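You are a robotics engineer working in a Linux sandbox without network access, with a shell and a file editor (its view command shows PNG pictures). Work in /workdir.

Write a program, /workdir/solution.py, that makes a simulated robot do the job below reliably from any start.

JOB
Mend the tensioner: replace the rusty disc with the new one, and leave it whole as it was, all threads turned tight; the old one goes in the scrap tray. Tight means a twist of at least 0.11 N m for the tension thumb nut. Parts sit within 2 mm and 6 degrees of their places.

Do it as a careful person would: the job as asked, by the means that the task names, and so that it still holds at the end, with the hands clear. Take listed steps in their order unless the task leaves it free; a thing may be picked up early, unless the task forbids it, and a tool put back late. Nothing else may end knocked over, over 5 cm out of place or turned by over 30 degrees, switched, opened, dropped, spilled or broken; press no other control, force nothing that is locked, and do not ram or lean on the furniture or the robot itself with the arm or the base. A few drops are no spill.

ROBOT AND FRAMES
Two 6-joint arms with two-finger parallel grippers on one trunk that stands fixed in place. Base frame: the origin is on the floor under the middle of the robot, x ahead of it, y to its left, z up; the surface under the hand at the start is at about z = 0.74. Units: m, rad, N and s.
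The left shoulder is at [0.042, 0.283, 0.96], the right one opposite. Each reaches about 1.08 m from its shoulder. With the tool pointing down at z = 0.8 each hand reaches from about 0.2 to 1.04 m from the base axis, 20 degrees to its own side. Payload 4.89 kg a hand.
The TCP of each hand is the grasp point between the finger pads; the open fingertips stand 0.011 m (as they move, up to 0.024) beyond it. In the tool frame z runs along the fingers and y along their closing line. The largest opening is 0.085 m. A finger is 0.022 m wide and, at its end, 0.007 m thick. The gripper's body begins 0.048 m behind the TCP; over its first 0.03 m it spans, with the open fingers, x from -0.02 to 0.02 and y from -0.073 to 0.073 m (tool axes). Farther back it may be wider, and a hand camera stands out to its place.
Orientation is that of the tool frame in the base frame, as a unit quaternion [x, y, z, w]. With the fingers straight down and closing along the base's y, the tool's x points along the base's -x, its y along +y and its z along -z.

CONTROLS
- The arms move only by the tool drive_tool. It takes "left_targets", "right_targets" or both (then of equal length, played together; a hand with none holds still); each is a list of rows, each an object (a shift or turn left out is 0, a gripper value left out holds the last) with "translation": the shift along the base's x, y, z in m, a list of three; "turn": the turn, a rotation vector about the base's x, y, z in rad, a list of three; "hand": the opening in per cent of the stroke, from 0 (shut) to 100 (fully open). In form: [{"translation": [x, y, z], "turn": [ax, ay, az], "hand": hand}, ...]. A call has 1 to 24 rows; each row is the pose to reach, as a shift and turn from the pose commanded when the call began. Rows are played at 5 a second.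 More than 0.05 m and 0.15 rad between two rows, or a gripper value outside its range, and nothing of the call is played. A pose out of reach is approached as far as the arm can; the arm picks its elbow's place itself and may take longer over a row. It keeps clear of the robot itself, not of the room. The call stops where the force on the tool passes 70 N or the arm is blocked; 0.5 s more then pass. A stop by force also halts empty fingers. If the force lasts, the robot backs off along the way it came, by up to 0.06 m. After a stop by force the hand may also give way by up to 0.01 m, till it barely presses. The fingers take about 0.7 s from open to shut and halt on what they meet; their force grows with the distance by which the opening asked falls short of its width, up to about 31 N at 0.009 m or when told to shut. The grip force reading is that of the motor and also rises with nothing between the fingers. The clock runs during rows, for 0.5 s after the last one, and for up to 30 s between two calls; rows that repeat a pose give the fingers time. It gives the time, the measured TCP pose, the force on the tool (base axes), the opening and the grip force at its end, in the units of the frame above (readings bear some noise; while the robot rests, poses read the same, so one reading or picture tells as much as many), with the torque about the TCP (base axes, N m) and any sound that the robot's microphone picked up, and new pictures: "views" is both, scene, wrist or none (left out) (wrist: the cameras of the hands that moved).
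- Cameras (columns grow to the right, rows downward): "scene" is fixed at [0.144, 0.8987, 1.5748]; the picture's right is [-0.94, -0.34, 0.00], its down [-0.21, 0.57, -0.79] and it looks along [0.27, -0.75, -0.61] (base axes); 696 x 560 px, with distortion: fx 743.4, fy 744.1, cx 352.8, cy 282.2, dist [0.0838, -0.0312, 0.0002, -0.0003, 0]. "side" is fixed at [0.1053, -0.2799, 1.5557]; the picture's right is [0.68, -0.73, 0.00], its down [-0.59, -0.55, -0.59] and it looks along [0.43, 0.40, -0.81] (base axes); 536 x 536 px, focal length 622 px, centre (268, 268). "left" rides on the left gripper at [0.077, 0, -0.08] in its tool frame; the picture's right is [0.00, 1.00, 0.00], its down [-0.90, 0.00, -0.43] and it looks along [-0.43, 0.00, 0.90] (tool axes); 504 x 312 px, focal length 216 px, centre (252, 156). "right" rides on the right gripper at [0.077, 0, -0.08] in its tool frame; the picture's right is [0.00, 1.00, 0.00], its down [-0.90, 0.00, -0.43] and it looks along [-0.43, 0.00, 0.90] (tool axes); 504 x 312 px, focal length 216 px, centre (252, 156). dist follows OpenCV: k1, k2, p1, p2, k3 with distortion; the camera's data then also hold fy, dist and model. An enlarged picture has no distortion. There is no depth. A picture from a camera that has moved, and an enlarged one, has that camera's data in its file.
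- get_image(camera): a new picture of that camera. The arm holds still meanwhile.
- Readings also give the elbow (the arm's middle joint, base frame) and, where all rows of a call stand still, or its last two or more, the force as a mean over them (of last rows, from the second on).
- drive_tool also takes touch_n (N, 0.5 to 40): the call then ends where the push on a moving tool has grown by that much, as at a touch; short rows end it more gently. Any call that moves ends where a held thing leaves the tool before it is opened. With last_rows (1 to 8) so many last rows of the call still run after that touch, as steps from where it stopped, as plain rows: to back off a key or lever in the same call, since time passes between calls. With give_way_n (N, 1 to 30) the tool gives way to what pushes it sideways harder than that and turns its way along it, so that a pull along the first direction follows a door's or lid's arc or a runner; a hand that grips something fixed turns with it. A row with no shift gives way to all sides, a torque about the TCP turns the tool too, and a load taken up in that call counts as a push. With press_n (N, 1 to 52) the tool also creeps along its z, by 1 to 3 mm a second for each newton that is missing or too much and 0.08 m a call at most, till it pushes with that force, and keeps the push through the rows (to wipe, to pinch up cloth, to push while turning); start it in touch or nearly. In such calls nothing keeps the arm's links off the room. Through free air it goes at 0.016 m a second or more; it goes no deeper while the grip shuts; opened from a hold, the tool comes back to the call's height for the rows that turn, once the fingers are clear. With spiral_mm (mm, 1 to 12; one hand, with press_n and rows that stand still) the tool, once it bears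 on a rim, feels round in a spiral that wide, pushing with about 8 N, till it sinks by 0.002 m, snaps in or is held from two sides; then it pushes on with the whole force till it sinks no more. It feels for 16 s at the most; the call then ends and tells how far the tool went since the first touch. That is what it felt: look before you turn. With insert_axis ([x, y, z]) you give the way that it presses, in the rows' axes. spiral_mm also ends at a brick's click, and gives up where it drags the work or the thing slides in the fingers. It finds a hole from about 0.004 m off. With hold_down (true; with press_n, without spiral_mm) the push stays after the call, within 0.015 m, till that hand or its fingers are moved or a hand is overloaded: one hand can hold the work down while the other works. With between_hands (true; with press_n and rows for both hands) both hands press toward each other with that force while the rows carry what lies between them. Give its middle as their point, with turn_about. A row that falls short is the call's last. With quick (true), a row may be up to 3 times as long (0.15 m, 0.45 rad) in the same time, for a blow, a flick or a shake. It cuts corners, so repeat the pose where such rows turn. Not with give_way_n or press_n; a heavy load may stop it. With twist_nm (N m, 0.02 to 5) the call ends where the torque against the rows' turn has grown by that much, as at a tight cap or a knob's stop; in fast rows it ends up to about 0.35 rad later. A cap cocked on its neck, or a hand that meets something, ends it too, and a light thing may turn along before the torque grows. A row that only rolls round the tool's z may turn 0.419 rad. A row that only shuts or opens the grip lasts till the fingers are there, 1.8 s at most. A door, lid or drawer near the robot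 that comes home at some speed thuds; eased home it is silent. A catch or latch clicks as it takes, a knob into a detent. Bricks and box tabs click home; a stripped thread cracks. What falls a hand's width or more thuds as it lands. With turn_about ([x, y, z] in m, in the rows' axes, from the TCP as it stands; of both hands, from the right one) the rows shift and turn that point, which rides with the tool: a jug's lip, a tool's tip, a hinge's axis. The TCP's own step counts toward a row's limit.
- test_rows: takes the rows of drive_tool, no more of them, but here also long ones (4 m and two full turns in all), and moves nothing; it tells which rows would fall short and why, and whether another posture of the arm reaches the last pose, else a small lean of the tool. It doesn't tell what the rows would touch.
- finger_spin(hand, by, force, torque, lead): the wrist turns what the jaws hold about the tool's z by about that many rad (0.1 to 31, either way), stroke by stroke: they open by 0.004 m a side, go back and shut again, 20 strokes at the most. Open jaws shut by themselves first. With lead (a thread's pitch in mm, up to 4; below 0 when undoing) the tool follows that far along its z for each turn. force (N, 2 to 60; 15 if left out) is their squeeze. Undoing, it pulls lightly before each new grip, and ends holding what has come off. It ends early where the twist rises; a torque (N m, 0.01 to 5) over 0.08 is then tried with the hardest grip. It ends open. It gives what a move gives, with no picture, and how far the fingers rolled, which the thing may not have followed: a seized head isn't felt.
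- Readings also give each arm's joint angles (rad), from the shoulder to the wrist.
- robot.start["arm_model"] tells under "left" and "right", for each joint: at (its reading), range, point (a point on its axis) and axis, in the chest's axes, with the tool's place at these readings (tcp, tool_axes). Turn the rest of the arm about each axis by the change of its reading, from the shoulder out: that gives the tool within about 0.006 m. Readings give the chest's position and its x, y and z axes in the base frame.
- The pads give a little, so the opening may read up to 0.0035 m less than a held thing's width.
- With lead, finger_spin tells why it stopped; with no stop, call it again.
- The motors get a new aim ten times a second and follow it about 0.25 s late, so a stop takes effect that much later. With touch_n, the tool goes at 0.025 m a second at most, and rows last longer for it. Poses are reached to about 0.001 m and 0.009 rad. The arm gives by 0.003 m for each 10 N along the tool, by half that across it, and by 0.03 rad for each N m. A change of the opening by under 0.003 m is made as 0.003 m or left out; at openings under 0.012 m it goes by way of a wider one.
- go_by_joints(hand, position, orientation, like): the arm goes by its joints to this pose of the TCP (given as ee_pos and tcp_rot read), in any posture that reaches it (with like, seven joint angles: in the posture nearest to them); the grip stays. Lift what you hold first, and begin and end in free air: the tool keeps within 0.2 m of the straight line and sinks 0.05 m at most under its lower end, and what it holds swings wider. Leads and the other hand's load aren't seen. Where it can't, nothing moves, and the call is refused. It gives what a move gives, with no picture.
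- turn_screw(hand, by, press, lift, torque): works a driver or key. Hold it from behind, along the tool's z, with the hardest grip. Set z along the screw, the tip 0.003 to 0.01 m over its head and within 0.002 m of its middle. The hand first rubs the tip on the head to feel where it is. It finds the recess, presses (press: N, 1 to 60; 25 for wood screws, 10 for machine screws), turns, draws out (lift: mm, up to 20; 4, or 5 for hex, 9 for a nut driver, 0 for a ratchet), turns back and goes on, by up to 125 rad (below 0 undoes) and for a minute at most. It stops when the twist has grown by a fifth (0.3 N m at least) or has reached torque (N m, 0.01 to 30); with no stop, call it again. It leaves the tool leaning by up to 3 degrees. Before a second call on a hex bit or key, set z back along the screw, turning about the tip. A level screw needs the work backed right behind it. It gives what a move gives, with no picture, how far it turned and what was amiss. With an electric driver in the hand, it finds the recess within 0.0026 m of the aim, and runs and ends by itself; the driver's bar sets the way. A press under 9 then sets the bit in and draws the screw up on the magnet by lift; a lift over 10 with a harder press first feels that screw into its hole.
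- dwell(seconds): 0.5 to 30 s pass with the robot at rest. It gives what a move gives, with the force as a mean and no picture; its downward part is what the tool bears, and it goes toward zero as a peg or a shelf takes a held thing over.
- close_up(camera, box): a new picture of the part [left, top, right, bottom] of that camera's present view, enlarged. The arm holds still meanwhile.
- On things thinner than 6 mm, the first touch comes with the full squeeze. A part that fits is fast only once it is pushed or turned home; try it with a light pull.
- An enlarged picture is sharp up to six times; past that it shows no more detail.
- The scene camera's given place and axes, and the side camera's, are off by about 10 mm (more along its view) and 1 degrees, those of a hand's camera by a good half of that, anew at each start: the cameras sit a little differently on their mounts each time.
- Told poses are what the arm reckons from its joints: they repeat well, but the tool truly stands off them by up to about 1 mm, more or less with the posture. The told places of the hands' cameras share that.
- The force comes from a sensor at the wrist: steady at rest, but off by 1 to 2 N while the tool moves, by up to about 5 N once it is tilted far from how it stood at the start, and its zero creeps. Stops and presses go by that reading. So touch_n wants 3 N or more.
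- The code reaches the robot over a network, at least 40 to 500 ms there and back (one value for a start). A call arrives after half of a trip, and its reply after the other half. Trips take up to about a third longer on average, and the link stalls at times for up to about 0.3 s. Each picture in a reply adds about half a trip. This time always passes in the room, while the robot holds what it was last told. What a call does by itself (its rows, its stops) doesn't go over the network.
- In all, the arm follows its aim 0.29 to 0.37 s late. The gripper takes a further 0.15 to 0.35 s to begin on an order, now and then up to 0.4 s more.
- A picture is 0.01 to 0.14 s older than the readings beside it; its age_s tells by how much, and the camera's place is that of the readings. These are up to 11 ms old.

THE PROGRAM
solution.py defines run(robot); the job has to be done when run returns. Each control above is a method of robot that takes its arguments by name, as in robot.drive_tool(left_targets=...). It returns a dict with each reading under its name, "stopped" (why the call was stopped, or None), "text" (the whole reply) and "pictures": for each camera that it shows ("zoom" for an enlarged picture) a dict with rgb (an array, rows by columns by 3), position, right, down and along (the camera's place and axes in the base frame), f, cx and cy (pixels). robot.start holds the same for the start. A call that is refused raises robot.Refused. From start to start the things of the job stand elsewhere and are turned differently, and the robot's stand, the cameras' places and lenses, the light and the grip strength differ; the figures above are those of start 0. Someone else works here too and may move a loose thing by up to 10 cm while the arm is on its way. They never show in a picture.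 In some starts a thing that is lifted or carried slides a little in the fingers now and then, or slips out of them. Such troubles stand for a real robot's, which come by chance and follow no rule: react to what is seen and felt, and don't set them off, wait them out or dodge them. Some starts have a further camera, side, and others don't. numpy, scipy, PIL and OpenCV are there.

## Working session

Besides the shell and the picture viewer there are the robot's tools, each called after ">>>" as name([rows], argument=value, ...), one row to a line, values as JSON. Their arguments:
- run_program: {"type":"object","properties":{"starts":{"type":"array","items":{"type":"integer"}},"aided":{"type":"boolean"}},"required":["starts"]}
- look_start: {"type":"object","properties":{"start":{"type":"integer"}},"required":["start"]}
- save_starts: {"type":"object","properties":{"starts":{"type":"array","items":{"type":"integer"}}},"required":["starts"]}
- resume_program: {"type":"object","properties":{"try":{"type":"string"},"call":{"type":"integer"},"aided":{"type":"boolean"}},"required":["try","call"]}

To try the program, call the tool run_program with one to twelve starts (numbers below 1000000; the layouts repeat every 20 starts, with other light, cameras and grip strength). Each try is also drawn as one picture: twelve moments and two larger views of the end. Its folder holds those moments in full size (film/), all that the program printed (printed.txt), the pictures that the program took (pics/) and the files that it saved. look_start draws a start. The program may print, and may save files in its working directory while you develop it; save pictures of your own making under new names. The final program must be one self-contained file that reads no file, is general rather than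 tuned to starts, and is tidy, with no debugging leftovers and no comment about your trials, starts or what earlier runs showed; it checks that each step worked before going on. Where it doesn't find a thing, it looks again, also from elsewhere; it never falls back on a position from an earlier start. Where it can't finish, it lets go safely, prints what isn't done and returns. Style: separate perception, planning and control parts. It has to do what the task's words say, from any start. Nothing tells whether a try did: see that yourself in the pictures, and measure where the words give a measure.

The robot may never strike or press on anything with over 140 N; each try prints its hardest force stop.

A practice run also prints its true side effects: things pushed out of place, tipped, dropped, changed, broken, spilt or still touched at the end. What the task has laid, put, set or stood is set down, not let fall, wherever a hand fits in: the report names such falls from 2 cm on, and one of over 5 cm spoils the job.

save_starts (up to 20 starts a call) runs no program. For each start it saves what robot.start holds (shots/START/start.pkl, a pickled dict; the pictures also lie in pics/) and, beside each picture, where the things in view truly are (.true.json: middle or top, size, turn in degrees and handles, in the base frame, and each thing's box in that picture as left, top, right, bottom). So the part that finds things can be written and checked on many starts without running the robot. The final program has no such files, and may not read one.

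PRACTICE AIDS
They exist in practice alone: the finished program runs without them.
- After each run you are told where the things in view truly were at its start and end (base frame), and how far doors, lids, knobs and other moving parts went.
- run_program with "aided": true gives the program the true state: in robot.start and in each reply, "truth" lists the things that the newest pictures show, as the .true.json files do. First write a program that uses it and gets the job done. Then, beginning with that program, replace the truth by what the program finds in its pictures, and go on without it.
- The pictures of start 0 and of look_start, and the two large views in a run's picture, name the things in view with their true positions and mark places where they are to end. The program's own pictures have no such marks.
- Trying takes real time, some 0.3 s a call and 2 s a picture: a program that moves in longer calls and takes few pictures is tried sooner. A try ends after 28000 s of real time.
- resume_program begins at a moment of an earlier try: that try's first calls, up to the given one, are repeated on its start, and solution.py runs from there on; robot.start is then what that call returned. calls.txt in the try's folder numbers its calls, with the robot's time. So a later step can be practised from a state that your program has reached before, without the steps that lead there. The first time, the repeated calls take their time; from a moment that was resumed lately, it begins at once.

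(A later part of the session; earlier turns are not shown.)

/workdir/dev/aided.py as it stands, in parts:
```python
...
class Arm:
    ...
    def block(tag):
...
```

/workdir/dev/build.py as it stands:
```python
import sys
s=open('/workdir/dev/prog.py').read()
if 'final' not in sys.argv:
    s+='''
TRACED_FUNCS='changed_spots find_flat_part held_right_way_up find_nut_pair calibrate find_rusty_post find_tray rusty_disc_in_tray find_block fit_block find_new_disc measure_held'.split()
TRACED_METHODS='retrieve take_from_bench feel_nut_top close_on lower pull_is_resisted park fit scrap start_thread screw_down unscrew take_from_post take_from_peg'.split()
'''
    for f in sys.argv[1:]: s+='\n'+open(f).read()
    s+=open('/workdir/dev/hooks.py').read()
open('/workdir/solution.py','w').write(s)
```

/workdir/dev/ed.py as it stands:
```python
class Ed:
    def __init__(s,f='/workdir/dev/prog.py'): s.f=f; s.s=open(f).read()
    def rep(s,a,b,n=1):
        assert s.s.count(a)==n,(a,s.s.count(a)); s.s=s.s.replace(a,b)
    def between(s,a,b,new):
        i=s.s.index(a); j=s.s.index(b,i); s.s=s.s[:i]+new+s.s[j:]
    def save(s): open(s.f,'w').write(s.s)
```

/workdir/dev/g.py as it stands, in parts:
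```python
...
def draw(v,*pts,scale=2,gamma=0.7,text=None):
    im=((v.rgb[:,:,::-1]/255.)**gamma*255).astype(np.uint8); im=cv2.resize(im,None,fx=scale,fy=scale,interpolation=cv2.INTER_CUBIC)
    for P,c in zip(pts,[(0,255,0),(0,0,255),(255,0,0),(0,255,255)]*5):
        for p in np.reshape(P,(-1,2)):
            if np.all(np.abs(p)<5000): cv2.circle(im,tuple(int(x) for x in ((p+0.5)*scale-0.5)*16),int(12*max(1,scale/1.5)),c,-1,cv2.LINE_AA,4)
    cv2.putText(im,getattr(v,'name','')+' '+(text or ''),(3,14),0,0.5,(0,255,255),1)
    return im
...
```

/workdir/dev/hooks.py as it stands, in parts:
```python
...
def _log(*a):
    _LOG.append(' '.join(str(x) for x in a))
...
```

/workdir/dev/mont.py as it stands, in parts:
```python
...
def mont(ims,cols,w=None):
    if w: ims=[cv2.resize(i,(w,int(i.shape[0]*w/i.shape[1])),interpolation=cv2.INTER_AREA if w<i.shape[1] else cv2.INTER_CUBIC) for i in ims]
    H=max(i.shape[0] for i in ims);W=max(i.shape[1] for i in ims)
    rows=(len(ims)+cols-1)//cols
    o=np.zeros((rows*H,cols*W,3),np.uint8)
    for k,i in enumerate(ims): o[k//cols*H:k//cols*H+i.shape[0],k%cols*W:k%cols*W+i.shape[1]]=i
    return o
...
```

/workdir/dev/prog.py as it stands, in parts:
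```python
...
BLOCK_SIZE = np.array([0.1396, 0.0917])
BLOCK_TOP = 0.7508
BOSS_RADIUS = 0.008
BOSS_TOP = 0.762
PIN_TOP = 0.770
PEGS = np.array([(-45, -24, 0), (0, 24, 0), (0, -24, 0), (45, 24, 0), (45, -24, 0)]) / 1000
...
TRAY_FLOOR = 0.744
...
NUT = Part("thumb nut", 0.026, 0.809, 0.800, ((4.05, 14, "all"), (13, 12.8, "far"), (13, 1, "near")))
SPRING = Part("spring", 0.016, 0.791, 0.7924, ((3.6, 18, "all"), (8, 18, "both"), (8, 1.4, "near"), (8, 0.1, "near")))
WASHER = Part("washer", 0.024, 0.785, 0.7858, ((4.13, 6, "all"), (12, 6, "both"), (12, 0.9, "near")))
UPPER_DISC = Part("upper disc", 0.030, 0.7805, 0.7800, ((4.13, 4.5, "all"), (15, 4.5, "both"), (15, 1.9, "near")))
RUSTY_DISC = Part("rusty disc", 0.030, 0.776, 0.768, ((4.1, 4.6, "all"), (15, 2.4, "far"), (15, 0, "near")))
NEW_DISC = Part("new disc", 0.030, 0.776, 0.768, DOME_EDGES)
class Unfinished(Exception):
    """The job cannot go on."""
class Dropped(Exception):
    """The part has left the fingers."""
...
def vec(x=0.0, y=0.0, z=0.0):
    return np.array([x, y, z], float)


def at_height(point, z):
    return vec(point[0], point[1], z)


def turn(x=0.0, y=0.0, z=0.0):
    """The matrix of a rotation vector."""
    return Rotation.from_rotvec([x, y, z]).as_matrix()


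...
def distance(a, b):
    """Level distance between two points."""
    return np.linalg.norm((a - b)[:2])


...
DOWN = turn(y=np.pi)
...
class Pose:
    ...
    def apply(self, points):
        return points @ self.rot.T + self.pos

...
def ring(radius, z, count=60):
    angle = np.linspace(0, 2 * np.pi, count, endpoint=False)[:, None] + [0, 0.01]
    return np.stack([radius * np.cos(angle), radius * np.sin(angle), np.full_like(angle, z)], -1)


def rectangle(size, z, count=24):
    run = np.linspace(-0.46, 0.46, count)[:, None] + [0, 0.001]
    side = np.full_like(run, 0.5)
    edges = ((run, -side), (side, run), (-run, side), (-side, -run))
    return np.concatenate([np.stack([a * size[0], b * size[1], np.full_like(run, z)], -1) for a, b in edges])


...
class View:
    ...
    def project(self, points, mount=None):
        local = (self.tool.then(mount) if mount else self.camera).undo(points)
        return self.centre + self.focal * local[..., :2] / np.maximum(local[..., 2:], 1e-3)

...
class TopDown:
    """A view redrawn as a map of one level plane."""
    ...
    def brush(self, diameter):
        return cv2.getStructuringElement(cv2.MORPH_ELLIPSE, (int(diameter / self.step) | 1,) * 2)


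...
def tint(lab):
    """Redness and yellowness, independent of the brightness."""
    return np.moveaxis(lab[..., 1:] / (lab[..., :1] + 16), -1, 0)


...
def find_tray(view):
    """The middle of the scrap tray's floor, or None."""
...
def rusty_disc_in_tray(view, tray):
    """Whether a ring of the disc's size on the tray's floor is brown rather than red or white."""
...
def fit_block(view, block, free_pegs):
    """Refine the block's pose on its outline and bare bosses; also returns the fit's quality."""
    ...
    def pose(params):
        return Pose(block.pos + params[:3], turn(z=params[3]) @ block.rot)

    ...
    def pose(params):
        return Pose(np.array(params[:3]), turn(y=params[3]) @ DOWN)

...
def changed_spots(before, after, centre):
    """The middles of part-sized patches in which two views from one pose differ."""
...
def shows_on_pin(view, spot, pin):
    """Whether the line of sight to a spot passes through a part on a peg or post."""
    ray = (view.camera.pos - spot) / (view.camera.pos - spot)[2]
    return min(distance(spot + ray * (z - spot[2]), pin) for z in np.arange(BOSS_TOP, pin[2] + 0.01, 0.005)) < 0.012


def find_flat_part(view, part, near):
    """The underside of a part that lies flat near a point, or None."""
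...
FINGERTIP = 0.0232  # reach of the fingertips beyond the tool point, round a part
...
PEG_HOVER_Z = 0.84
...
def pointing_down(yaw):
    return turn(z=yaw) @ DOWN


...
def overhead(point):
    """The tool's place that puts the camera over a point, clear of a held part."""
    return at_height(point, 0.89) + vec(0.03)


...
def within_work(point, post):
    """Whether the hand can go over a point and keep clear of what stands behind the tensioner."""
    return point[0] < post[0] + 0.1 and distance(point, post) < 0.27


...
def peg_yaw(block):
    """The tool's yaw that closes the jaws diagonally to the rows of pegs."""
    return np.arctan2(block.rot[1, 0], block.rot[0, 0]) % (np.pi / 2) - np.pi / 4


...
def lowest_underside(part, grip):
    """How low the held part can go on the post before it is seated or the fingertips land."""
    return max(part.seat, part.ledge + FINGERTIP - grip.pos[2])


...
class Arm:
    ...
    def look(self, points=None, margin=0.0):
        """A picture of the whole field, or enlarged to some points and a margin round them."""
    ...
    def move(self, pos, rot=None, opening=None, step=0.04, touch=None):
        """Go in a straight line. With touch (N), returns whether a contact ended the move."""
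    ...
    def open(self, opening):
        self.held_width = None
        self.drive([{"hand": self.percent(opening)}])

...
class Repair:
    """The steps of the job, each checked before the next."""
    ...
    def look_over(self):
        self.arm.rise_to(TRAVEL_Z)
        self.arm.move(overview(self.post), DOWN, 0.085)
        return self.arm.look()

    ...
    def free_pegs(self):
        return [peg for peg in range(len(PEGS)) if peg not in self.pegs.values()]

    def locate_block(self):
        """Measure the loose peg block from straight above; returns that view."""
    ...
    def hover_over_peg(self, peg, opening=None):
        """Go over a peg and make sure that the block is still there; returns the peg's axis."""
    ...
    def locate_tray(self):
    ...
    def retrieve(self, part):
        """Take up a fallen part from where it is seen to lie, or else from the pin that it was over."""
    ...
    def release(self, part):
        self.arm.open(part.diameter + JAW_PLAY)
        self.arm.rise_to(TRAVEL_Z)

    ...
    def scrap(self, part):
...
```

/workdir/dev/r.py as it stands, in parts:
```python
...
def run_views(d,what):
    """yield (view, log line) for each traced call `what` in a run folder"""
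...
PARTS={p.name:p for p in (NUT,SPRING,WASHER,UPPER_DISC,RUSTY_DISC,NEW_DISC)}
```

>>> run_program(starts=[0,2,3,6,10,13])

```text
start 0: the program ran to its end; ended at 329 s after 199 calls; force stops 0; side effects: none; picture: runs/021_start0/film.png
truly, at the start (base frame, m): disc middle [0.458, 0.129, 0.764], turned -110.0 degrees; disc middle [0.565, 0.014, 0.783], turned -90.0 degrees; release washer middle [0.565, 0.014, 0.788], turned -90.0 degrees; tension spring middle [0.565, 0.014, 0.8], turned -90.0 degrees; disc middle [0.565, -0.054, 0.778], turned -90.0 degrees; disc middle [0.565, -0.054, 0.783], turned -90.0 degrees; release washer middle [0.565, -0.054, 0.788], turned -90.0 degrees; tension spring middle [0.565, -0.054, 0.8], turned -90.0 degrees; tension thumb nut middle [0.565, 0.014, 0.816], turned -90.0 degrees; tension thumb nut middle [0.565, -0.054, 0.816], turned -90.0 degrees; rusty disc middle [0.565, 0.014, 0.778], turned -90.0 degrees; scrap tray top [0.442, -0.093, 0.744], turned 179.0 degrees; peg block middle [0.496, 0.164, 0.755], turned -110.0 degrees; scrap tray middle [0.442, -0.093, 0.751], turned 179.0 degrees; eyelet anvil middle [0.51, -0.335, 0.76], turned -90.0 degrees; die spring middle [0.605, -0.365, 0.762], turned -90.0 degrees
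truly, at the end (base frame, m): 
drop 2 sprin [0.565 0.015 0.82 ]; drop 6 new d [0.512 0.071 0.87 ]; Stopped: the fallen new disc lies the wrong way up. Not done: fit the new disc; fit the upper disc; fit the washer; fit the spring; start the thumb nut on its thread; turn the thumb nut tight.
calls 199 sim 328.8 real 388

start 2: the program ran to its end; ended at 463 s after 246 calls; force stops 0; side effects: none; picture: runs/021_start2/film.png
truly, at the start (base frame, m): disc middle [0.562, 0.223, 0.764], turned -95.0 degrees; disc middle [0.565, 0.064, 0.783], turned -90.0 degrees; release washer middle [0.565, 0.064, 0.788], turned -90.0 degrees; tension spring middle [0.565, 0.064, 0.8], turned -90.0 degrees; disc middle [0.565, -0.004, 0.778], turned -90.0 degrees; disc middle [0.565, -0.004, 0.783], turned -90.0 degrees; release washer middle [0.565, -0.004, 0.788], turned -90.0 degrees; tension spring middle [0.565, -0.004, 0.8], turned -90.0 degrees; tension thumb nut middle [0.565, 0.064, 0.816], turned -90.0 degrees; tension thumb nut middle [0.565, -0.004, 0.816], turned -90.0 degrees; rusty disc middle [0.565, 0.064, 0.778], turned -90.0 degrees; scrap tray top [0.599, -0.136, 0.744], turned -129.0 degrees; die spring middle [0.605, -0.315, 0.762], turned -90.0 degrees; eyelet anvil middle [0.51, -0.285, 0.76], turned -90.0 degrees; die spring middle [0.605, -0.38, 0.762], turned -90.0 degrees; scrap tray middle [0.599, -0.136, 0.751], turned -129.0 degrees
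truly, at the end (base frame, m): disc middle [0.565, 0.064, 0.778], turned -135.0 degrees; disc middle [0.565, 0.063, 0.783], turned -90.0 degrees; release washer middle [0.565, 0.064, 0.788], turned -90.0 degrees; tension spring middle [0.608, 0.238, 0.761], turned -49.0 degrees; disc middle [0.565, -0.004, 0.778], turned -90.0 degrees; disc middle [0.565, -0.004, 0.783], turned -90.0 degrees; release washer middle [0.565, -0.004, 0.788], turned -90.0 degrees; tension spring middle [0.565, -0.004, 0.8], turned -90.0 degrees; tension thumb nut middle [0.57, 0.312, 0.769], turned -67.0 degrees; tension thumb nut middle [0.565, -0.004, 0.816], turned -90.0 degrees; rusty disc middle [0.6, -0.136, 0.746], turned -90.0 degrees; scrap tray top [0.599, -0.136, 0.744], turned -129.0 degrees; eyelet anvil middle [0.51, -0.405, 0.76], turned -90.0 degrees; eyelet anvil middle [0.51, -0.365, 0.76], turned -90.0 degrees; hook anvil middle [0.51, -0.325, 0.76], turned -90.0 degrees; scrap tray middle [0.599, -0.136, 0.751], turned -129.0 degrees
drop 2 sprin [0.564 0.064 0.829]; drop 3 washe [0.564 0.064 0.83 ]; drop 8 washe [0.565 0.268 0.786]; drop 9 sprin [0.607 0.238 0.87 ]; Stopped: the spring has fallen and is not seen lying flat within reach. Not done: fit the spring; start the thumb nut on its thread; turn the thumb nut tight.
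calls 246 sim 462.3 real 531

start 3: the program ran to its end; ended at 502 s after 311 calls; force stops 0; side effects: none; picture: runs/021_start3/film.png
truly, at the start (base frame, m): disc middle [0.513, 0.164, 0.764], turned -90.0 degrees; disc middle [0.565, 0.014, 0.783], turned -90.0 degrees; release washer middle [0.565, 0.014, 0.788], turned -90.0 degrees; tension spring middle [0.565, 0.014, 0.8], turned -90.0 degrees; disc middle [0.565, -0.054, 0.778], turned -90.0 degrees; disc middle [0.565, -0.054, 0.783], turned -90.0 degrees; release washer middle [0.565, -0.054, 0.788], turned -90.0 degrees; tension spring middle [0.565, -0.054, 0.8], turned -90.0 degrees; tension thumb nut middle [0.565, 0.014, 0.816], turned -90.0 degrees; tension thumb nut middle [0.565, -0.054, 0.816], turned -90.0 degrees; rusty disc middle [0.565, 0.014, 0.778], turned -90.0 degrees; scrap tray top [0.536, -0.223, 0.744], turned -75.0 degrees; die spring middle [0.605, -0.365, 0.762], turned -90.0 degrees; die spring middle [0.605, -0.43, 0.762], turned -90.0 degrees; eyelet anvil middle [0.51, -0.335, 0.76], turned -90.0 degrees; hook anvil middle [0.51, -0.375, 0.76], turned -90.0 degrees
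truly, at the end (base frame, m): disc middle [0.565, 0.014, 0.778], turned -44.0 degrees; disc middle [0.564, 0.014, 0.783], turned -90.0 degrees; release washer middle [0.565, 0.014, 0.788], turned -109.0 degrees; tension spring middle [0.594, 0.075, 0.748], turned 160.0 degrees; disc middle [0.565, -0.054, 0.778], turned -90.0 degrees; disc middle [0.565, -0.054, 0.783], turned -90.0 degrees; release washer middle [0.565, -0.054, 0.788], turned -90.0 degrees; tension spring middle [0.565, -0.054, 0.8], turned -90.0 degrees; tension thumb nut middle [0.512, 0.255, 0.769], turned 173.0 degrees; tension thumb nut middle [0.565, -0.054, 0.816], turned -90.0 degrees; rusty disc middle [0.536, -0.223, 0.746], turned -87.0 degrees; scrap tray top [0.536, -0.223, 0.744], turned -75.0 degrees; eyelet anvil middle [0.51, -0.455, 0.76], turned -90.0 degrees; eyelet anvil middle [0.51, -0.415, 0.76], turned -90.0 degrees; peg block middle [0.537, 0.21, 0.755], turned -90.0 degrees; hook anvil middle [0.51, -0.375, 0.76], turned -90.0 degrees
drop 1 thumb [0.565 0.014 0.867]; drop 2 sprin [0.566 0.014 0.829]; drop 3 washe [0.565 0.014 0.827]; drop 5 rusty [0.565 0.014 0.811]; drop 6 new d [0.513 0.164 0.812]; drop 7 upper [0.561 0.165 0.796]; drop 8 washe [0.513 0.21  0.803]; drop 9 sprin [0.563 0.138 0.87 ]; Stopped: the spring has fallen and is not seen lying flat within reach. Not done: fit the spring; start the thumb nut on its thread; turn the thumb nut tight.
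calls 311 sim 501.7 real 549

start 6: the program ran to its end; ended at 391 s after 208 calls; force stops 0; side effects: none; picture: runs/021_start6/film.png
truly, at the start (base frame, m): disc middle [0.441, 0.159, 0.764], turned -105.0 degrees; disc middle [0.565, 0.064, 0.783], turned -90.0 degrees; release washer middle [0.565, 0.064, 0.788], turned -90.0 degrees; tension spring middle [0.565, 0.064, 0.8], turned -90.0 degrees; disc middle [0.565, -0.004, 0.778], turned -90.0 degrees; disc middle [0.565, -0.004, 0.783], turned -90.0 degrees; release washer middle [0.565, -0.004, 0.788], turned -90.0 degrees; tension spring middle [0.565, -0.004, 0.8], turned -90.0 degrees; tension thumb nut middle [0.565, 0.064, 0.816], turned -90.0 degrees; tension thumb nut middle [0.565, -0.004, 0.816], turned -90.0 degrees; rusty disc middle [0.565, 0.064, 0.778], turned -90.0 degrees; scrap tray top [0.471, -0.16, 0.744], turned -57.0 degrees; die spring middle [0.605, -0.315, 0.762], turned -90.0 degrees; eyelet anvil middle [0.51, -0.285, 0.76], turned -90.0 degrees; hook anvil middle [0.51, -0.325, 0.76], turned -90.0 degrees; die spring middle [0.605, -0.38, 0.762], turned -90.0 degrees
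truly, at the end (base frame, m): disc middle [0.441, 0.159, 0.764], turned -105.0 degrees; disc middle [0.487, 0.147, 0.764], turned -59.0 degrees; release washer middle [0.452, 0.202, 0.765], turned -13.0 degrees; tension spring middle [0.499, 0.19, 0.771], turned -60.0 degrees; disc middle [0.565, -0.004, 0.778], turned -90.0 degrees; disc middle [0.565, -0.004, 0.783], turned -90.0 degrees; release washer middle [0.565, -0.004, 0.788], turned -90.0 degrees; tension spring middle [0.565, -0.004, 0.8], turned -90.0 degrees; tension thumb nut middle [0.464, 0.245, 0.769], turned -75.0 degrees; tension thumb nut middle [0.565, -0.004, 0.816], turned -90.0 degrees; rusty disc middle [0.471, -0.161, 0.746], turned -89.0 degrees; scrap tray top [0.471, -0.16, 0.744], turned -57.0 degrees; peg block middle [0.475, 0.196, 0.755], turned -105.0 degrees; eyelet anvil middle [0.51, -0.405, 0.76], turned -90.0 degrees; eyelet anvil middle [0.51, -0.365, 0.76], turned -90.0 degrees; scrap tray middle [0.471, -0.16, 0.751], turned -57.0 degrees
drop 3 washe [0.552 0.094 0.875]; drop 5 rusty [0.565 0.064 0.81 ]; Stopped: the peg block does not stay put. Not done: fit the new disc; fit the upper disc; fit the washer; fit the spring; start the thumb nut on its thread; turn the thumb nut tight.
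calls 208 sim 390.6 real 445

start 10: the program ran to its end; ended at 714 s after 353 calls; force stops 0; side effects: none; picture: runs/021_start10/film.png
truly, at the start (base frame, m): disc middle [0.634, 0.199, 0.764], turned -56.0 degrees; disc middle [0.565, 0.064, 0.783], turned -90.0 degrees; release washer middle [0.565, 0.064, 0.788], turned -90.0 degrees; tension spring middle [0.565, 0.064, 0.8], turned -90.0 degrees; disc middle [0.565, -0.004, 0.778], turned -90.0 degrees; disc middle [0.565, -0.004, 0.783], turned -90.0 degrees; release washer middle [0.565, -0.004, 0.788], turned -90.0 degrees; tension spring middle [0.565, -0.004, 0.8], turned -90.0 degrees; tension thumb nut middle [0.565, 0.064, 0.816], turned -90.0 degrees; tension thumb nut middle [0.565, -0.004, 0.816], turned -90.0 degrees; rusty disc middle [0.565, 0.064, 0.778], turned -90.0 degrees; scrap tray top [0.42, -0.026, 0.744], turned 36.0 degrees; die spring middle [0.605, -0.315, 0.762], turned -90.0 degrees; leaflet middle [0.793, -0.108, 0.873], turned -91.0 degrees; die spring middle [0.605, -0.38, 0.762], turned -90.0 degrees; eyelet anvil middle [0.51, -0.285, 0.76], turned -90.0 degrees
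truly, at the end (base frame, m): disc middle [0.565, 0.064, 0.778], turned -45.0 degrees; disc middle [0.565, 0.064, 0.783], turned -90.0 degrees; release washer middle [0.565, 0.064, 0.788], turned 73.0 degrees; tension spring middle [0.565, 0.064, 0.8], turned -90.0 degrees; disc middle [0.565, -0.004, 0.778], turned -90.0 degrees; disc middle [0.565, -0.004, 0.783], turned -90.0 degrees; release washer middle [0.565, -0.004, 0.788], turned -90.0 degrees; tension spring middle [0.565, -0.004, 0.8], turned -90.0 degrees; tension thumb nut middle [0.565, 0.064, 0.816], turned -26.0 degrees; tension thumb nut middle [0.565, -0.004, 0.816], turned -90.0 degrees; rusty disc middle [0.421, -0.026, 0.746], turned -90.0 degrees; scrap tray top [0.42, -0.026, 0.744], turned 36.0 degrees; scrap tray middle [0.42, -0.026, 0.751], turned 36.0 degrees; eyelet anvil middle [0.51, -0.405, 0.76], turned -90.0 degrees; eyelet anvil middle [0.51, -0.365, 0.76], turned -90.0 degrees; hook anvil middle [0.51, -0.325, 0.76], turned -90.0 degrees
drop 1 thumb [0.565 0.064 0.858]; drop 2 sprin [0.566 0.064 0.82 ]; drop 3 washe [0.566 0.064 0.829]; drop 7 upper [0.674 0.226 0.785]; drop 8 washe [0.592 0.168 0.869]; drop 10 thumb [0.584 0.274 0.792]; The tensioner is mended and the rusty disc lies in the scrap tray.
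calls 353 sim 714.2 real 800

start 13: the program ran to its end; ended at 464 s after 267 calls; force stops 0; side effects: none; picture: runs/021_start13/film.png
truly, at the start (base frame, m): disc middle [0.677, 0.209, 0.764], turned -82.0 degrees; disc middle [0.615, 0.114, 0.783], turned -90.0 degrees; release washer middle [0.615, 0.114, 0.788], turned -90.0 degrees; tension spring middle [0.615, 0.114, 0.8], turned -90.0 degrees; disc middle [0.615, 0.046, 0.778], turned -90.0 degrees; disc middle [0.615, 0.046, 0.783], turned -90.0 degrees; release washer middle [0.615, 0.046, 0.788], turned -90.0 degrees; tension spring middle [0.615, 0.046, 0.8], turned -90.0 degrees; tension thumb nut middle [0.615, 0.114, 0.816], turned -90.0 degrees; tension thumb nut middle [0.615, 0.046, 0.816], turned -90.0 degrees; rusty disc middle [0.615, 0.114, 0.778], turned -90.0 degrees; scrap tray top [0.539, -0.092, 0.744], turned -103.0 degrees; eyelet anvil middle [0.56, -0.235, 0.76], turned -90.0 degrees; hook anvil middle [0.56, -0.275, 0.76], turned -90.0 degrees; scrap tray middle [0.539, -0.092, 0.751], turned -103.0 degrees; eyelet anvil middle [0.56, -0.315, 0.76], turned -90.0 degrees
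truly, at the end (base frame, m): disc middle [0.615, 0.114, 0.778], turned -45.0 degrees; disc middle [0.615, 0.114, 0.783], turned -90.0 degrees; release washer middle [0.615, 0.114, 0.788], turned -92.0 degrees; tension spring middle [0.698, 0.232, 0.761], turned -111.0 degrees; disc middle [0.615, 0.046, 0.778], turned -90.0 degrees; disc middle [0.615, 0.046, 0.783], turned -90.0 degrees; release washer middle [0.615, 0.046, 0.788], turned -90.0 degrees; tension spring middle [0.615, 0.046, 0.8], turned -90.0 degrees; tension thumb nut middle [0.665, 0.299, 0.769], turned -178.0 degrees; tension thumb nut middle [0.615, 0.046, 0.816], turned -90.0 degrees; rusty disc middle [0.54, -0.093, 0.746], turned -90.0 degrees; scrap tray top [0.539, -0.092, 0.744], turned -103.0 degrees; scrap tray middle [0.539, -0.092, 0.751], turned -103.0 degrees; eyelet anvil middle [0.56, -0.355, 0.76], turned -90.0 degrees; hook punch middle [0.56, -0.705, 0.768], turned -90.0 degrees; eyelet anvil middle [0.56, -0.315, 0.76], turned -90.0 degrees
drop 1 thumb [0.615 0.114 0.869]; drop 2 sprin [0.615 0.114 0.827]; drop 3 washe [0.615 0.114 0.811]; drop 8 washe [0.671 0.254 0.81 ]; drop 9 sprin [0.698 0.232 0.87 ]; Stopped: the spring has fallen and is not seen lying flat within reach. Not done: fit the spring; start the thumb nut on its thread; turn the thumb nut tight.
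calls 267 sim 463.8 real 544
```

```bash
cd /workdir && grep "fit_block\|feel_nut_top\|calibrate" runs/021_start6/log.txt | cut -c1-120 | sed 's/r\[0.0, 0.0,//' ; for s in 2 13 0; do echo; grep "changed_spots\|find_flat\|held_right" runs/021_start$s/log.txt | tail -3| cut -c1-220; done
cat > /tmp/t8.py <<'EOF'
import sys; sys.path.insert(0,'/workdir/dev')
from r import *
ims=[]
for v,l in list(run_views('/workdir/runs/021_start6','fit_block'))[-2:]:
    m=re.search(r'\(\[(.*?)\] r\[(.*?)\]',l); b=Pose(np.array(eval(m[1]))/1000,turn(*np.radians(eval(m[2]))))
    st=np.concatenate([rectangle(BLOCK_SIZE, BLOCK_TOP),*[ring(BOSS_RADIUS,BOSS_TOP,24)+p for p in PEGS]])
    ims.append(draw(v,v.project(b.apply(st[:,0])),scale=1))
cv2.imwrite('/workdir/dev/m1.png',mont(ims,2))
EOF
python3 /tmp/t8.py
```

```text
* calibrate -> [([78.0, 2.5, -75.8] r[-20.0, -19.7, 88.4]) [[565.4, 64.7, 823.0], [564.9, -3.0, 823.0]] 0.8789]
* calibrate -> [([79.1, 1.1, -75.8] r[-20.3, -19.7, 87.5]) [[564.8, 64.6, 823.0], [565.4, -3.2, 823.0]] 0.8904]
* feel_nut_top -> 0.8232
* fit_block -> [([475.4, 196.8, -0.2] r[-0.0, -0.0, -104.5]) 0.8191]
* fit_block -> [([475.4, 197.0, -0.0] r[-0.0, -0.0, -104.5]) 0.8983]
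* fit_block -> [([476.0, 196.9, -0.8] r[-0.0, -0.0, -104.5]) 0.6058]
* fit_block -> [([475.2, 196.9, -0.3] r[-0.0, -0.0, -104.5]) 0.9303]
* fit_block -> [([475.3, 196.9, 0.0] r[-0.0, -0.0, -104.5]) 0.7702]
* fit_block -> [([475.2, 196.8, -0.0] r[-0.0, -0.0, -104.5]) 0.9272]
* fit_block -> [([475.3, 197.2, -0.0] r[-0.0, -0.0, -104.4]) 0.6279]
* fit_block -> [([475.4, 197.1, -0.2] r[-0.0, -0.0, -104.5]) 0.9447]
* fit_block -> [([474.8, 196.1, 0.6] r[-0.0, -0.0, -104.6]) 0.7102]
* fit_block -> [([475.4, 196.8, -0.4] r[-0.0, -0.0, -104.5]) 0.9836]
* fit_block -> [([473.4, 196.4, 1.5] r[-0.0, -0.0, -104.5]) 0.7418]
* fit_block -> [([475.5, 196.8, -0.3] r[-0.0, -0.0, -104.5]) 0.9828]
* fit_block -> [([473.4, 196.4, 1.2] r[-0.0, -0.0, -104.5]) 0.7610]
* fit_block -> [([475.5, 196.9, -0.4] r[-0.0, -0.0, -104.5]) 0.9838]
* fit_block -> [([473.0, 196.4, 1.4] r[-0.0, -0.0, -104.5]) 0.7485]
* fit_block -> [([475.4, 196.9, -0.2] r[-0.0, -0.0, -104.5]) 0.9839]
* fit_block -> [([473.3, 196.7, 1.3] r[-0.0, -0.0, -104.5]) 0.7549]

* changed_spots -> [[568.0, 222.0, 750.8] [614.5, 216.0, 750.8] [574.1, 40.2, 750.8]]
* find_flat_part washer -> None
* changed_spots -> [[622.3, 271.9, 750.8] [615.2, 215.3, 750.8] [568.7, 54.8, 750.8]]

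* changed_spots -> [[622.9, 96.7, 750.8]]
* find_flat_part washer -> None
* changed_spots -> [[728.3, 269.6, 750.8] [676.1, 261.7, 750.8] [727.9, 217.7, 750.8] [624.8, 105.7, 750.8]]

* changed_spots -> [[459.1, 128.8, 750.8] [553.8, 84.0, 750.8]]
* find_flat_part new disc -> [558.3, 87.0, 740.0]
* held_right_way_up new disc -> False
```

View /workdir/dev/m1.png

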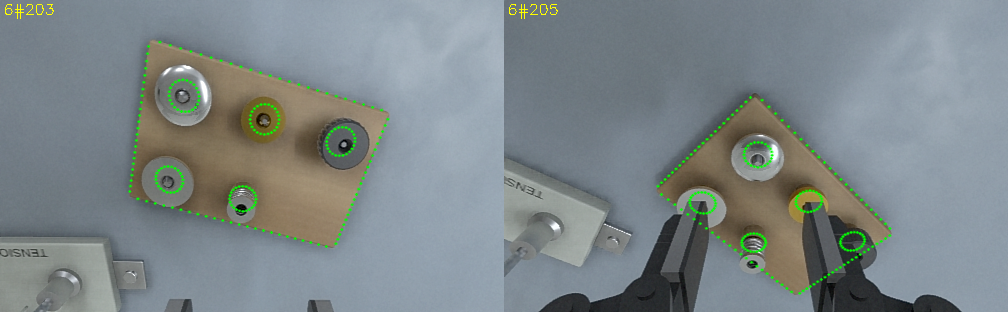

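```bash
cd /workdir && cat > /tmp/t9.py <<'EOF'
import sys; sys.path.insert(0,'/workdir/dev')
from r import *
rng=np.random.default_rng(0); A=[];B=[]
for d in sorted(glob.glob('/workdir/runs/01[2367]_*')+glob.glob('/workdir/runs/021_*')):
    prev=None
    for v,l in run_views(d,'fit_block'):
        m=re.search(r'\(\[(.*?)\] r\[(.*?)\]\) (.*)\]',l); b=Pose(np.array(eval(m[1]))/1000,turn(*np.radians(eval(m[2])))); q=float(m[3])
        if v.tool.pos[2]<0.86:
            peg=min(PEGS,key=lambda p:distance(prev.apply(p),v.tool.pos))
            A.append((distance(b.apply(peg),prev.apply(peg))*1000,q))
            a=rng.uniform(0,6.28); r=rng.uniform(0.008,0.1); fake=Pose(prev.pos+r*vec(np.cos(a),np.sin(a)),prev.rot)
            g,q2=fit_block(v,fake,[]); B.append((distance(g.apply(peg),fake.apply(peg))*1000,q2,r*1000))
        else: prev=b
A=np.array(A);B=np.array(B)
print(len(A),np.percentile(A[:,0],[50,90,99,100]),np.percentile(A[:,1],[0,1,10,50]))
print(np.percentile(B[:,1],[50,90,99,100]))
for q in (0.3,0.35,0.4): print(q,np.mean((B[:,0]<4)&(B[:,1]>q)))
EOF
python3 /tmp/t9.py
```

```text
388 [0.424 1.422 2.09  2.55 ] [0.462 0.497 0.632 0.729]
[0.128 0.233 0.462 0.493]
0.3 0.05154639175257732
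0.35 0.030927835051546393
0.4 0.020618556701030927
```

```bash
cd /workdir && python3 - <<'EOF'
import sys; sys.path.insert(0,'/workdir/dev')
from ed import Ed
e=Ed()
e.between('    def hover_over_peg','    def locate_tray','''    def hover_over_peg(self, peg, opening=None):
        """Go over a peg and make sure that the block is still there; returns the peg's axis."""
        axis = None
        for _ in range(4):
            self.locate_block()
            earlier, axis = axis, self.block.apply(PEGS[peg])
            self.arm.move(at_height(axis, PEG_HOVER_Z), pointing_down(peg_yaw(self.block)), opening)
            if earlier is not None and distance(earlier, axis) < 0.002:
                return axis
            again, quality = fit_block(self.arm.look(at_height(axis, BOSS_TOP), 0.09), self.block, self.free_pegs())
            if quality > 0.35 and distance(again.apply(PEGS[peg]), axis) < 0.004:
                return axis
        raise Unfinished("the peg block does not stay put")

''')
e.between('        pins = [at_height(self.block','        if distance(lost_at, self.post)','''        pins = [at_height(self.block.apply(peg), PIN_TOP) for peg in PEGS] + list(self.posts)
        place = self.locate_fallen(part, lost_at, pins)
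        if place is not None:
            return self.take_from_bench(part, place)
''')
e.rep('''    def take_from_bench(''','''    def locate_fallen(self, part, lost_at, pins):
        """Look closely wherever something new shows off the pins, and below where the part was lost."""

        def off_pins(point):
            return all(distance(point, pin) > 0.01 for pin in pins)

        view = self.look_over()
        spots = changed_spots(self.reference, view, self.post)
        spots = [spot for spot in spots if within_work(spot, self.post) and not any(shows_on_pin(view, spot, pin) for pin in pins)]
        spots = sorted(spots, key=lambda spot: distance(spot, lost_at))[:3] + [at_height(lost_at, BLOCK_TOP)]
        for spot in filter(off_pins, spots):
            self.arm.move(overhead(spot), DOWN)
            place = find_flat_part(self.arm.look(spot, 0.04), part, spot)
            if place is not None and off_pins(place):
                return place
        return None

    def take_from_bench(''')
e.save()
EOF
cat > /tmp/t10.py <<'EOF'
import sys; sys.path.insert(0,'/workdir/dev')
from r import *
import collections
W=collections.defaultdict(list); gap=[];cq=[]; low=collections.defaultdict(list); top=[]; hq=collections.defaultdict(list); bq=[]; nt=[]
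for d in sorted(glob.glob('/workdir/runs/01[1237]_*')):
    L=open(d+'/log.txt').read().split('\n'); tops=[]
    for i,l in enumerate(L):
        m=re.match(r'\* close_on (.*) -> (\w+)',l)
        if m: W[m[1]].append(float(re.search(r' w([\d.]+)',L[i-1])[1])*1000-PARTS[m[1]].diameter*1000 if m[2]=='True' else 99)
        if l.startswith('* calibrate'):
            n=np.array(eval(re.search(r'\) (\[\[.*\]\])',l)[1])); gap.append(distance(*n)-68); cq.append(float(l.split()[-1][:-1]))
        m=re.match(r'\* measure_held (.*) -> \[\(\[(.*?)\] .* (.*)\]',l)
        if m: g=eval(m[2]); part=PARTS[m[1]]; hq[m[1]].append(float(m[3]))
        if l.startswith('* lower'): lo=float(l.split()[-1])
        if l.startswith('* fit '): low['fit '+part.name].append((lo-lowest_underside(part,Pose(np.array(g)/1000,DOWN)))*1000)
        if l.startswith('* park '):
            rest=max(BOSS_TOP - 0.002, (BOSS_TOP + 0.001 if part is SPRING else BLOCK_TOP + 0.003) + FINGERTIP - g[2]/1000)
            low['park '+part.name].append((lo-min(rest+0.0045,PIN_TOP-0.002))*1000)
        if l.startswith('* feel_nut_top'): tops.append(float(l.split()[-1])*1000-823)
    top.append(tops)
f=lambda x:np.round(np.percentile(x,[0,50,100]),2).tolist()
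for k,v in W.items(): print('width',k,f(v),'held q',f(hq[k]) if hq[k] else '')
print('gap',f(gap),'q',f(cq)); top=np.array(top); print('tops',f(top[:,0]),f(top[:,1]))
for k,v in low.items(): print(k,f(v))
EOF
python3 /tmp/t10.py
```

```text
width thumb nut [-1.7, -0.3, 0.1] held q [0.61, 0.79, 0.89]
width spring [-0.3, 0.0, 0.1] held q [0.77, 0.9, 0.95]
width washer [-0.5, 0.0, 0.2] held q [0.87, 0.94, 0.97]
width upper disc [-0.5, 0.0, 0.1] held q [0.6, 0.86, 0.92]
width rusty disc [-0.1, 0.0, 0.1] held q 
width new disc [-0.6, -0.4, -0.3] held q [0.7, 0.79, 0.88]
gap [-0.6, -0.2, 0.1] q [0.8, 0.87, 0.91]
tops [-0.3, 0.2, 1.0] [-0.5, -0.1, 0.3]
park thumb nut [-4.1, -2.6, -1.9]
park spring [-4.7, -4.15, -3.6]
park washer [-3.7, -2.9, -2.2]
park upper disc [-3.5, -2.6, -1.1]
fit new disc [-0.7, -0.2, 0.6]
fit upper disc [-1.5, -0.95, -0.4]
fit washer [-0.7, -0.3, 2.4]
fit spring [-0.7, -0.2, 0.2]
```

```bash
cd /workdir && python3 - <<'EOF'
import sys; sys.path.insert(0,'/workdir/dev')
from ed import Ed
e=Ed()
e.rep('''class Dropped(Exception):
    """The part has left the fingers."""
''','''class Dropped(Unfinished):
    """A part has left the fingers at a place where it does not belong."""

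    def __init__(self, place):
        super().__init__("a part slipped from the fingers")
        self.place = place
''')
e.rep('''            self.held_width = None
            raise Dropped
''','''            self.held_width = None
            raise Dropped(self.pose.pos)
''')
e.rep('''            except Dropped:
                take = self.retrieve
''','''            except Dropped as dropped:
                take = partial(self.retrieve, lost_at=dropped.place)
''')
e.rep("from dataclasses import dataclass\n","from dataclasses import dataclass\nfrom functools import partial\n")
e.rep("    def retrieve(self, part):","    def retrieve(self, part, lost_at):")
e.rep("        lost_at = arm.pose.pos\n","")
e.between('    def scrap(self','    def hover_over_post','''    def scrap(self, part):
        self.locate_tray()
        floor = self.tray
        self.arm.move(at_height(floor, 0.80))
        self.arm.move(floor + vec(z=FINGERTIP - 0.004), step=0.003, touch=4)
        self.release(part)
        if not rusty_disc_in_tray(self.locate_tray(), self.tray):
            raise Dropped(floor)
        self.reference = self.look_over()

''')
e.rep("fits = -0.003 <","fits = -0.0036 <")
e.between("        stack = (SPRING","    # ---- finding things",'''        """Yield the name and the action of each step."""
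        stack = (SPRING, WASHER, UPPER_DISC)
        yield "find the tensioner, the new disc and the tray", self.survey
        yield "take the thumb nut off", partial(self.carry, NUT, self.unscrew, self.park)
        for part in stack:
            yield f"take the {part.name} off", partial(self.carry, part, self.take_from_post, self.park)
        yield "lay the rusty disc in the scrap tray", partial(self.carry, RUSTY_DISC, self.take_from_post, self.scrap)
        for part in (NEW_DISC, *reversed(stack)):
            yield f"fit the {part.name}", partial(self.carry, part, self.take_from_peg, self.fit)
        yield "start the thumb nut on its thread", partial(self.carry, NUT, self.take_from_peg, self.start_thread)
        yield "turn the thumb nut tight", self.screw_down

''')
e.save()
EOF
cat > dev/inj_move.py <<'EOF'
# dev only: the believed places of block and tray are falsified, as if someone had moved them
_R=np.random.default_rng(5); _N={}
def _off(self,p,lo=0.03):
    while True:
        a=_R.uniform(0,6.28); d=_R.uniform(lo,0.1)*vec(np.cos(a),np.sin(a))
        if (p+d)[0]<self.post[0]+0.07 and distance(p+d,self.post)>0.16 and distance(p+d,self.posts[0])>0.14 and distance(p+d,self.posts[1])>0.14 and (p+d)[1]>self.post[1]-0.27: return d
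_lb=Repair.locate_block; _lt=Repair.locate_tray
def _lb2(self):
    n=_N['b']=_N.get('b',0)+1
    if n%3==1: d=_off(self,self.block.pos); self.block=Pose(self.block.pos+d,self.block.rot); _log('! block before',d)
    v=_lb(self)
    if n in (6,11): d=_off(self,self.block.pos); self.block=Pose(self.block.pos+d,self.block.rot); _log('! block after',d)
    return v
def _lt2(self):
    n=_N['t']=_N.get('t',0)+1
    if n==1: d=_off(self,self.tray); self.tray=self.tray+d; _log('! tray before',d)
    v=_lt(self)
    if n==1: d=_off(self,self.tray,0.085); self.tray=self.tray+d; _log('! tray after',d)
    return v
Repair.locate_block=_lb2; Repair.locate_tray=_lt2
EOF
python3 dev/build.py dev/inj_move.py
```

```text
(no output)
```

>>> run_program(starts=[6,9,13,17])

```text
start 6: the program ran to its end; ended at 603 s after 298 calls; force stops 0; side effects: none; picture: runs/022_start6/film.png
truly, at the start (base frame, m): disc middle [0.441, 0.159, 0.764], turned -105.0 degrees; disc middle [0.565, 0.064, 0.783], turned -90.0 degrees; release washer middle [0.565, 0.064, 0.788], turned -90.0 degrees; tension spring middle [0.565, 0.064, 0.8], turned -90.0 degrees; disc middle [0.565, -0.004, 0.778], turned -90.0 degrees; disc middle [0.565, -0.004, 0.783], turned -90.0 degrees; release washer middle [0.565, -0.004, 0.788], turned -90.0 degrees; tension spring middle [0.565, -0.004, 0.8], turned -90.0 degrees; tension thumb nut middle [0.565, 0.064, 0.816], turned -90.0 degrees; tension thumb nut middle [0.565, -0.004, 0.816], turned -90.0 degrees; rusty disc middle [0.565, 0.064, 0.778], turned -90.0 degrees; scrap tray top [0.471, -0.16, 0.744], turned -57.0 degrees; die spring middle [0.605, -0.315, 0.762], turned -90.0 degrees; eyelet anvil middle [0.51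, -0.285, 0.76], turned -90.0 degrees; hook anvil middle [0.51, -0.325, 0.76], turned -90.0 degrees; die spring middle [0.605, -0.38, 0.762], turned -90.0 degrees
truly, at the end (base frame, m): disc middle [0.565, 0.063, 0.778], turned -136.0 degrees; disc middle [0.564, 0.064, 0.783], turned -91.0 degrees; release washer middle [0.565, 0.064, 0.788], turned -71.0 degrees; tension spring middle [0.564, 0.064, 0.8], turned -71.0 degrees; disc middle [0.565, -0.004, 0.778], turned -90.0 degrees; disc middle [0.565, -0.004, 0.783], turned -90.0 degrees; release washer middle [0.565, -0.004, 0.788], turned -90.0 degrees; tension spring middle [0.565, -0.004, 0.8], turned -90.0 degrees; tension thumb nut middle [0.565, 0.064, 0.816], turned 5.0 degrees; tension thumb nut middle [0.565, -0.004, 0.816], turned -90.0 degrees; rusty disc middle [0.472, -0.16, 0.746], turned -90.0 degrees; scrap tray top [0.471, -0.16, 0.744], turned -57.0 degrees; peg block middle [0.475, 0.196, 0.755], turned -105.0 degrees; eyelet anvil middle [0.51, -0.405, 0.76], turned -90.0 degrees; eyelet anvil middle [0.51, -0.365, 0.76], turned -90.0 degrees; scrap tray middle [0.471, -0.16, 0.751], turned -57.0 degrees
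The tensioner is mended and the rusty disc lies in the scrap tray.
calls 298 sim 602.7 real 749

start 9: the program ran to its end; ended at 651 s after 300 calls; force stops 0; side effects: none; picture: runs/022_start9/film.png
truly, at the start (base frame, m): disc middle [0.458, 0.164, 0.764], turned -61.0 degrees; disc middle [0.565, 0.064, 0.783], turned -90.0 degrees; release washer middle [0.565, 0.064, 0.788], turned -90.0 degrees; tension spring middle [0.565, 0.064, 0.8], turned -90.0 degrees; disc middle [0.565, -0.004, 0.778], turned -90.0 degrees; disc middle [0.565, -0.004, 0.783], turned -90.0 degrees; release washer middle [0.565, -0.004, 0.788], turned -90.0 degrees; tension spring middle [0.565, -0.004, 0.8], turned -90.0 degrees; tension thumb nut middle [0.565, 0.064, 0.816], turned -90.0 degrees; tension thumb nut middle [0.565, -0.004, 0.816], turned -90.0 degrees; rusty disc middle [0.565, 0.064, 0.778], turned -90.0 degrees; scrap tray top [0.542, -0.161, 0.744], turned -86.0 degrees; leaflet middle [0.799, -0.059, 0.873], turned -76.0 degrees; die spring middle [0.605, -0.315, 0.762], turned -90.0 degrees; die spring middle [0.605, -0.38, 0.762], turned -90.0 degrees; scrap tray middle [0.542, -0.161, 0.751], turned -86.0 degrees
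truly, at the end (base frame, m): disc middle [0.565, 0.064, 0.778], turned -46.0 degrees; disc middle [0.565, 0.064, 0.783], turned -90.0 degrees; release washer middle [0.565, 0.064, 0.788], turned -90.0 degrees; tension spring middle [0.564, 0.064, 0.8], turned -90.0 degrees; disc middle [0.565, -0.004, 0.778], turned -90.0 degrees; disc middle [0.565, -0.004, 0.783], turned -90.0 degrees; release washer middle [0.565, -0.004, 0.788], turned -90.0 degrees; tension spring middle [0.565, -0.004, 0.8], turned -90.0 degrees; tension thumb nut middle [0.565, 0.064, 0.816], turned 3.0 degrees; tension thumb nut middle [0.565, -0.004, 0.816], turned -90.0 degrees; rusty disc middle [0.542, -0.161, 0.746], turned -90.0 degrees; scrap tray top [0.542, -0.161, 0.744], turned -86.0 degrees; eyelet anvil middle [0.51, -0.405, 0.76], turned -90.0 degrees; peg block middle [0.458, 0.215, 0.755], turned -61.0 degrees; eyelet anvil middle [0.51, -0.365, 0.76], turned -90.0 degrees; hook anvil middle [0.51, -0.325, 0.76], turned -90.0 degrees
The tensioner is mended and the rusty disc lies in the scrap tray.
calls 300 sim 650.7 real 776

start 13: the program ran to its end; ended at 589 s after 301 calls; force stops 0; side effects: none; picture: runs/022_start13/film.png
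truly, at the start (base frame, m): disc middle [0.677, 0.209, 0.764], turned -82.0 degrees; disc middle [0.615, 0.114, 0.783], turned -90.0 degrees; release washer middle [0.615, 0.114, 0.788], turned -90.0 degrees; tension spring middle [0.615, 0.114, 0.8], turned -90.0 degrees; disc middle [0.615, 0.046, 0.778], turned -90.0 degrees; disc middle [0.615, 0.046, 0.783], turned -90.0 degrees; release washer middle [0.615, 0.046, 0.788], turned -90.0 degrees; tension spring middle [0.615, 0.046, 0.8], turned -90.0 degrees; tension thumb nut middle [0.615, 0.114, 0.816], turned -90.0 degrees; tension thumb nut middle [0.615, 0.046, 0.816], turned -90.0 degrees; rusty disc middle [0.615, 0.114, 0.778], turned -90.0 degrees; scrap tray top [0.539, -0.092, 0.744], turned -103.0 degrees; eyelet anvil middle [0.56, -0.235, 0.76], turned -90.0 degrees; hook anvil middle [0.56, -0.275, 0.76], turned -90.0 degrees; scrap tray middle [0.539, -0.092, 0.751], turned -103.0 degrees; eyelet anvil middle [0.56, -0.315, 0.76], turned -90.0 degrees
truly, at the end (base frame, m): disc middle [0.614, 0.114, 0.778], turned -46.0 degrees; disc middle [0.615, 0.114, 0.783], turned -90.0 degrees; release washer middle [0.614, 0.114, 0.788], turned -91.0 degrees; tension spring middle [0.614, 0.114, 0.8], turned -90.0 degrees; disc middle [0.615, 0.046, 0.778], turned -90.0 degrees; disc middle [0.615, 0.046, 0.783], turned -90.0 degrees; release washer middle [0.615, 0.046, 0.788], turned -90.0 degrees; tension spring middle [0.615, 0.046, 0.8], turned -90.0 degrees; tension thumb nut middle [0.615, 0.114, 0.816], turned 11.0 degrees; tension thumb nut middle [0.615, 0.046, 0.816], turned -90.0 degrees; rusty disc middle [0.54, -0.093, 0.746], turned -91.0 degrees; scrap tray top [0.539, -0.092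, 0.744], turned -103.0 degrees; scrap tray middle [0.539, -0.092, 0.751], turned -103.0 degrees; eyelet anvil middle [0.56, -0.355, 0.76], turned -90.0 degrees; hook punch middle [0.56, -0.705, 0.768], turned -90.0 degrees; eyelet anvil middle [0.56, -0.315, 0.76], turned -90.0 degrees
The tensioner is mended and the rusty disc lies in the scrap tray.
calls 301 sim 588.5 real 725

start 17: the program ran to its end; ended at 429 s after 214 calls; force stops 0; side effects: none; picture: runs/022_start17/film.png
truly, at the start (base frame, m): disc middle [0.448, 0.11, 0.764], turned -101.0 degrees; disc middle [0.615, 0.114, 0.783], turned -90.0 degrees; release washer middle [0.615, 0.114, 0.788], turned -90.0 degrees; tension spring middle [0.615, 0.114, 0.8], turned -90.0 degrees; disc middle [0.615, 0.046, 0.778], turned -90.0 degrees; disc middle [0.615, 0.046, 0.783], turned -90.0 degrees; release washer middle [0.615, 0.046, 0.788], turned -90.0 degrees; tension spring middle [0.615, 0.046, 0.8], turned -90.0 degrees; tension thumb nut middle [0.615, 0.114, 0.816], turned -90.0 degrees; tension thumb nut middle [0.615, 0.046, 0.816], turned -90.0 degrees; rusty disc middle [0.615, 0.114, 0.778], turned -90.0 degrees; scrap tray top [0.593, -0.103, 0.744], turned -85.0 degrees; eyelet anvil middle [0.56, -0.235, 0.76], turned -90.0 degrees; hook anvil middle [0.56, -0.275, 0.76], turned -90.0 degrees; eyelet anvil middle [0.56, -0.315, 0.76], turned -90.0 degrees; scrap tray middle [0.593, -0.103, 0.751], turned -85.0 degrees
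truly, at the end (base frame, m): disc middle [0.448, 0.11, 0.764], turned -101.0 degrees; disc middle [0.495, 0.1, 0.764], turned -55.0 degrees; release washer middle [0.455, 0.154, 0.765], turned -55.0 degrees; tension spring middle [0.503, 0.145, 0.771], turned -55.0 degrees; disc middle [0.615, 0.046, 0.778], turned -90.0 degrees; disc middle [0.615, 0.046, 0.783], turned -90.0 degrees; release washer middle [0.615, 0.046, 0.788], turned -90.0 degrees; tension spring middle [0.615, 0.046, 0.8], turned -90.0 degrees; tension thumb nut middle [0.464, 0.198, 0.769], turned -72.0 degrees; tension thumb nut middle [0.615, 0.046, 0.816], turned -90.0 degrees; rusty disc middle [0.61, -0.069, 0.746], turned 94.0 degrees; scrap tray top [0.593, -0.101, 0.744], turned -84.0 degrees; peg block middle [0.48, 0.15, 0.755], turned -101.0 degrees; scrap tray middle [0.593, -0.101, 0.751], turned -84.0 degrees; eyelet anvil middle [0.56, -0.355, 0.76], turned -90.0 degrees; hook punch middle [0.56, -0.705, 0.768], turned -90.0 degrees
Stopped: the fallen rusty disc could not be picked up. Not done: lay the rusty disc in the scrap tray; fit the new disc; fit the upper disc; fit the washer; fit the spring; start the thumb nut on its thread; turn the thumb nut tight.
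calls 214 sim 429.0 real 505
```

```bash
cd /workdir && cat > /tmp/t11.py <<'EOF'
import sys; sys.path.insert(0,'/workdir/dev')
from r import *
v,l=next(run_views('/workdir/runs/022_start17','rusty_disc_in_tray')); tray=find_tray(v)
top = TopDown(v, TRAY_FLOOR + 0.003, centre=tray, half=0.055)
red, yellow = tint(top.lab); rs = red / np.median(red)
brown = (rs > 0.15) & (rs < 0.6) & (yellow > 0.5 * red) & top.seen
face = top.brush(0.026) - np.pad(top.brush(0.012), 7)
print(cv2.filter2D(brown.astype(np.float32), -1, face / face.sum()).max(),np.median(red),np.percentile(red,[70,85]))
cv2.imwrite('/workdir/dev/m1.png',mont([draw(v,scale=1),cv2.resize(np.repeat(brown[...,None].astype(np.uint8)*255,3,2),(312,312))],2))
EOF
python3 /tmp/t11.py
```

```text
0.19675925 0.7752415 [0.802 0.82 ]
```

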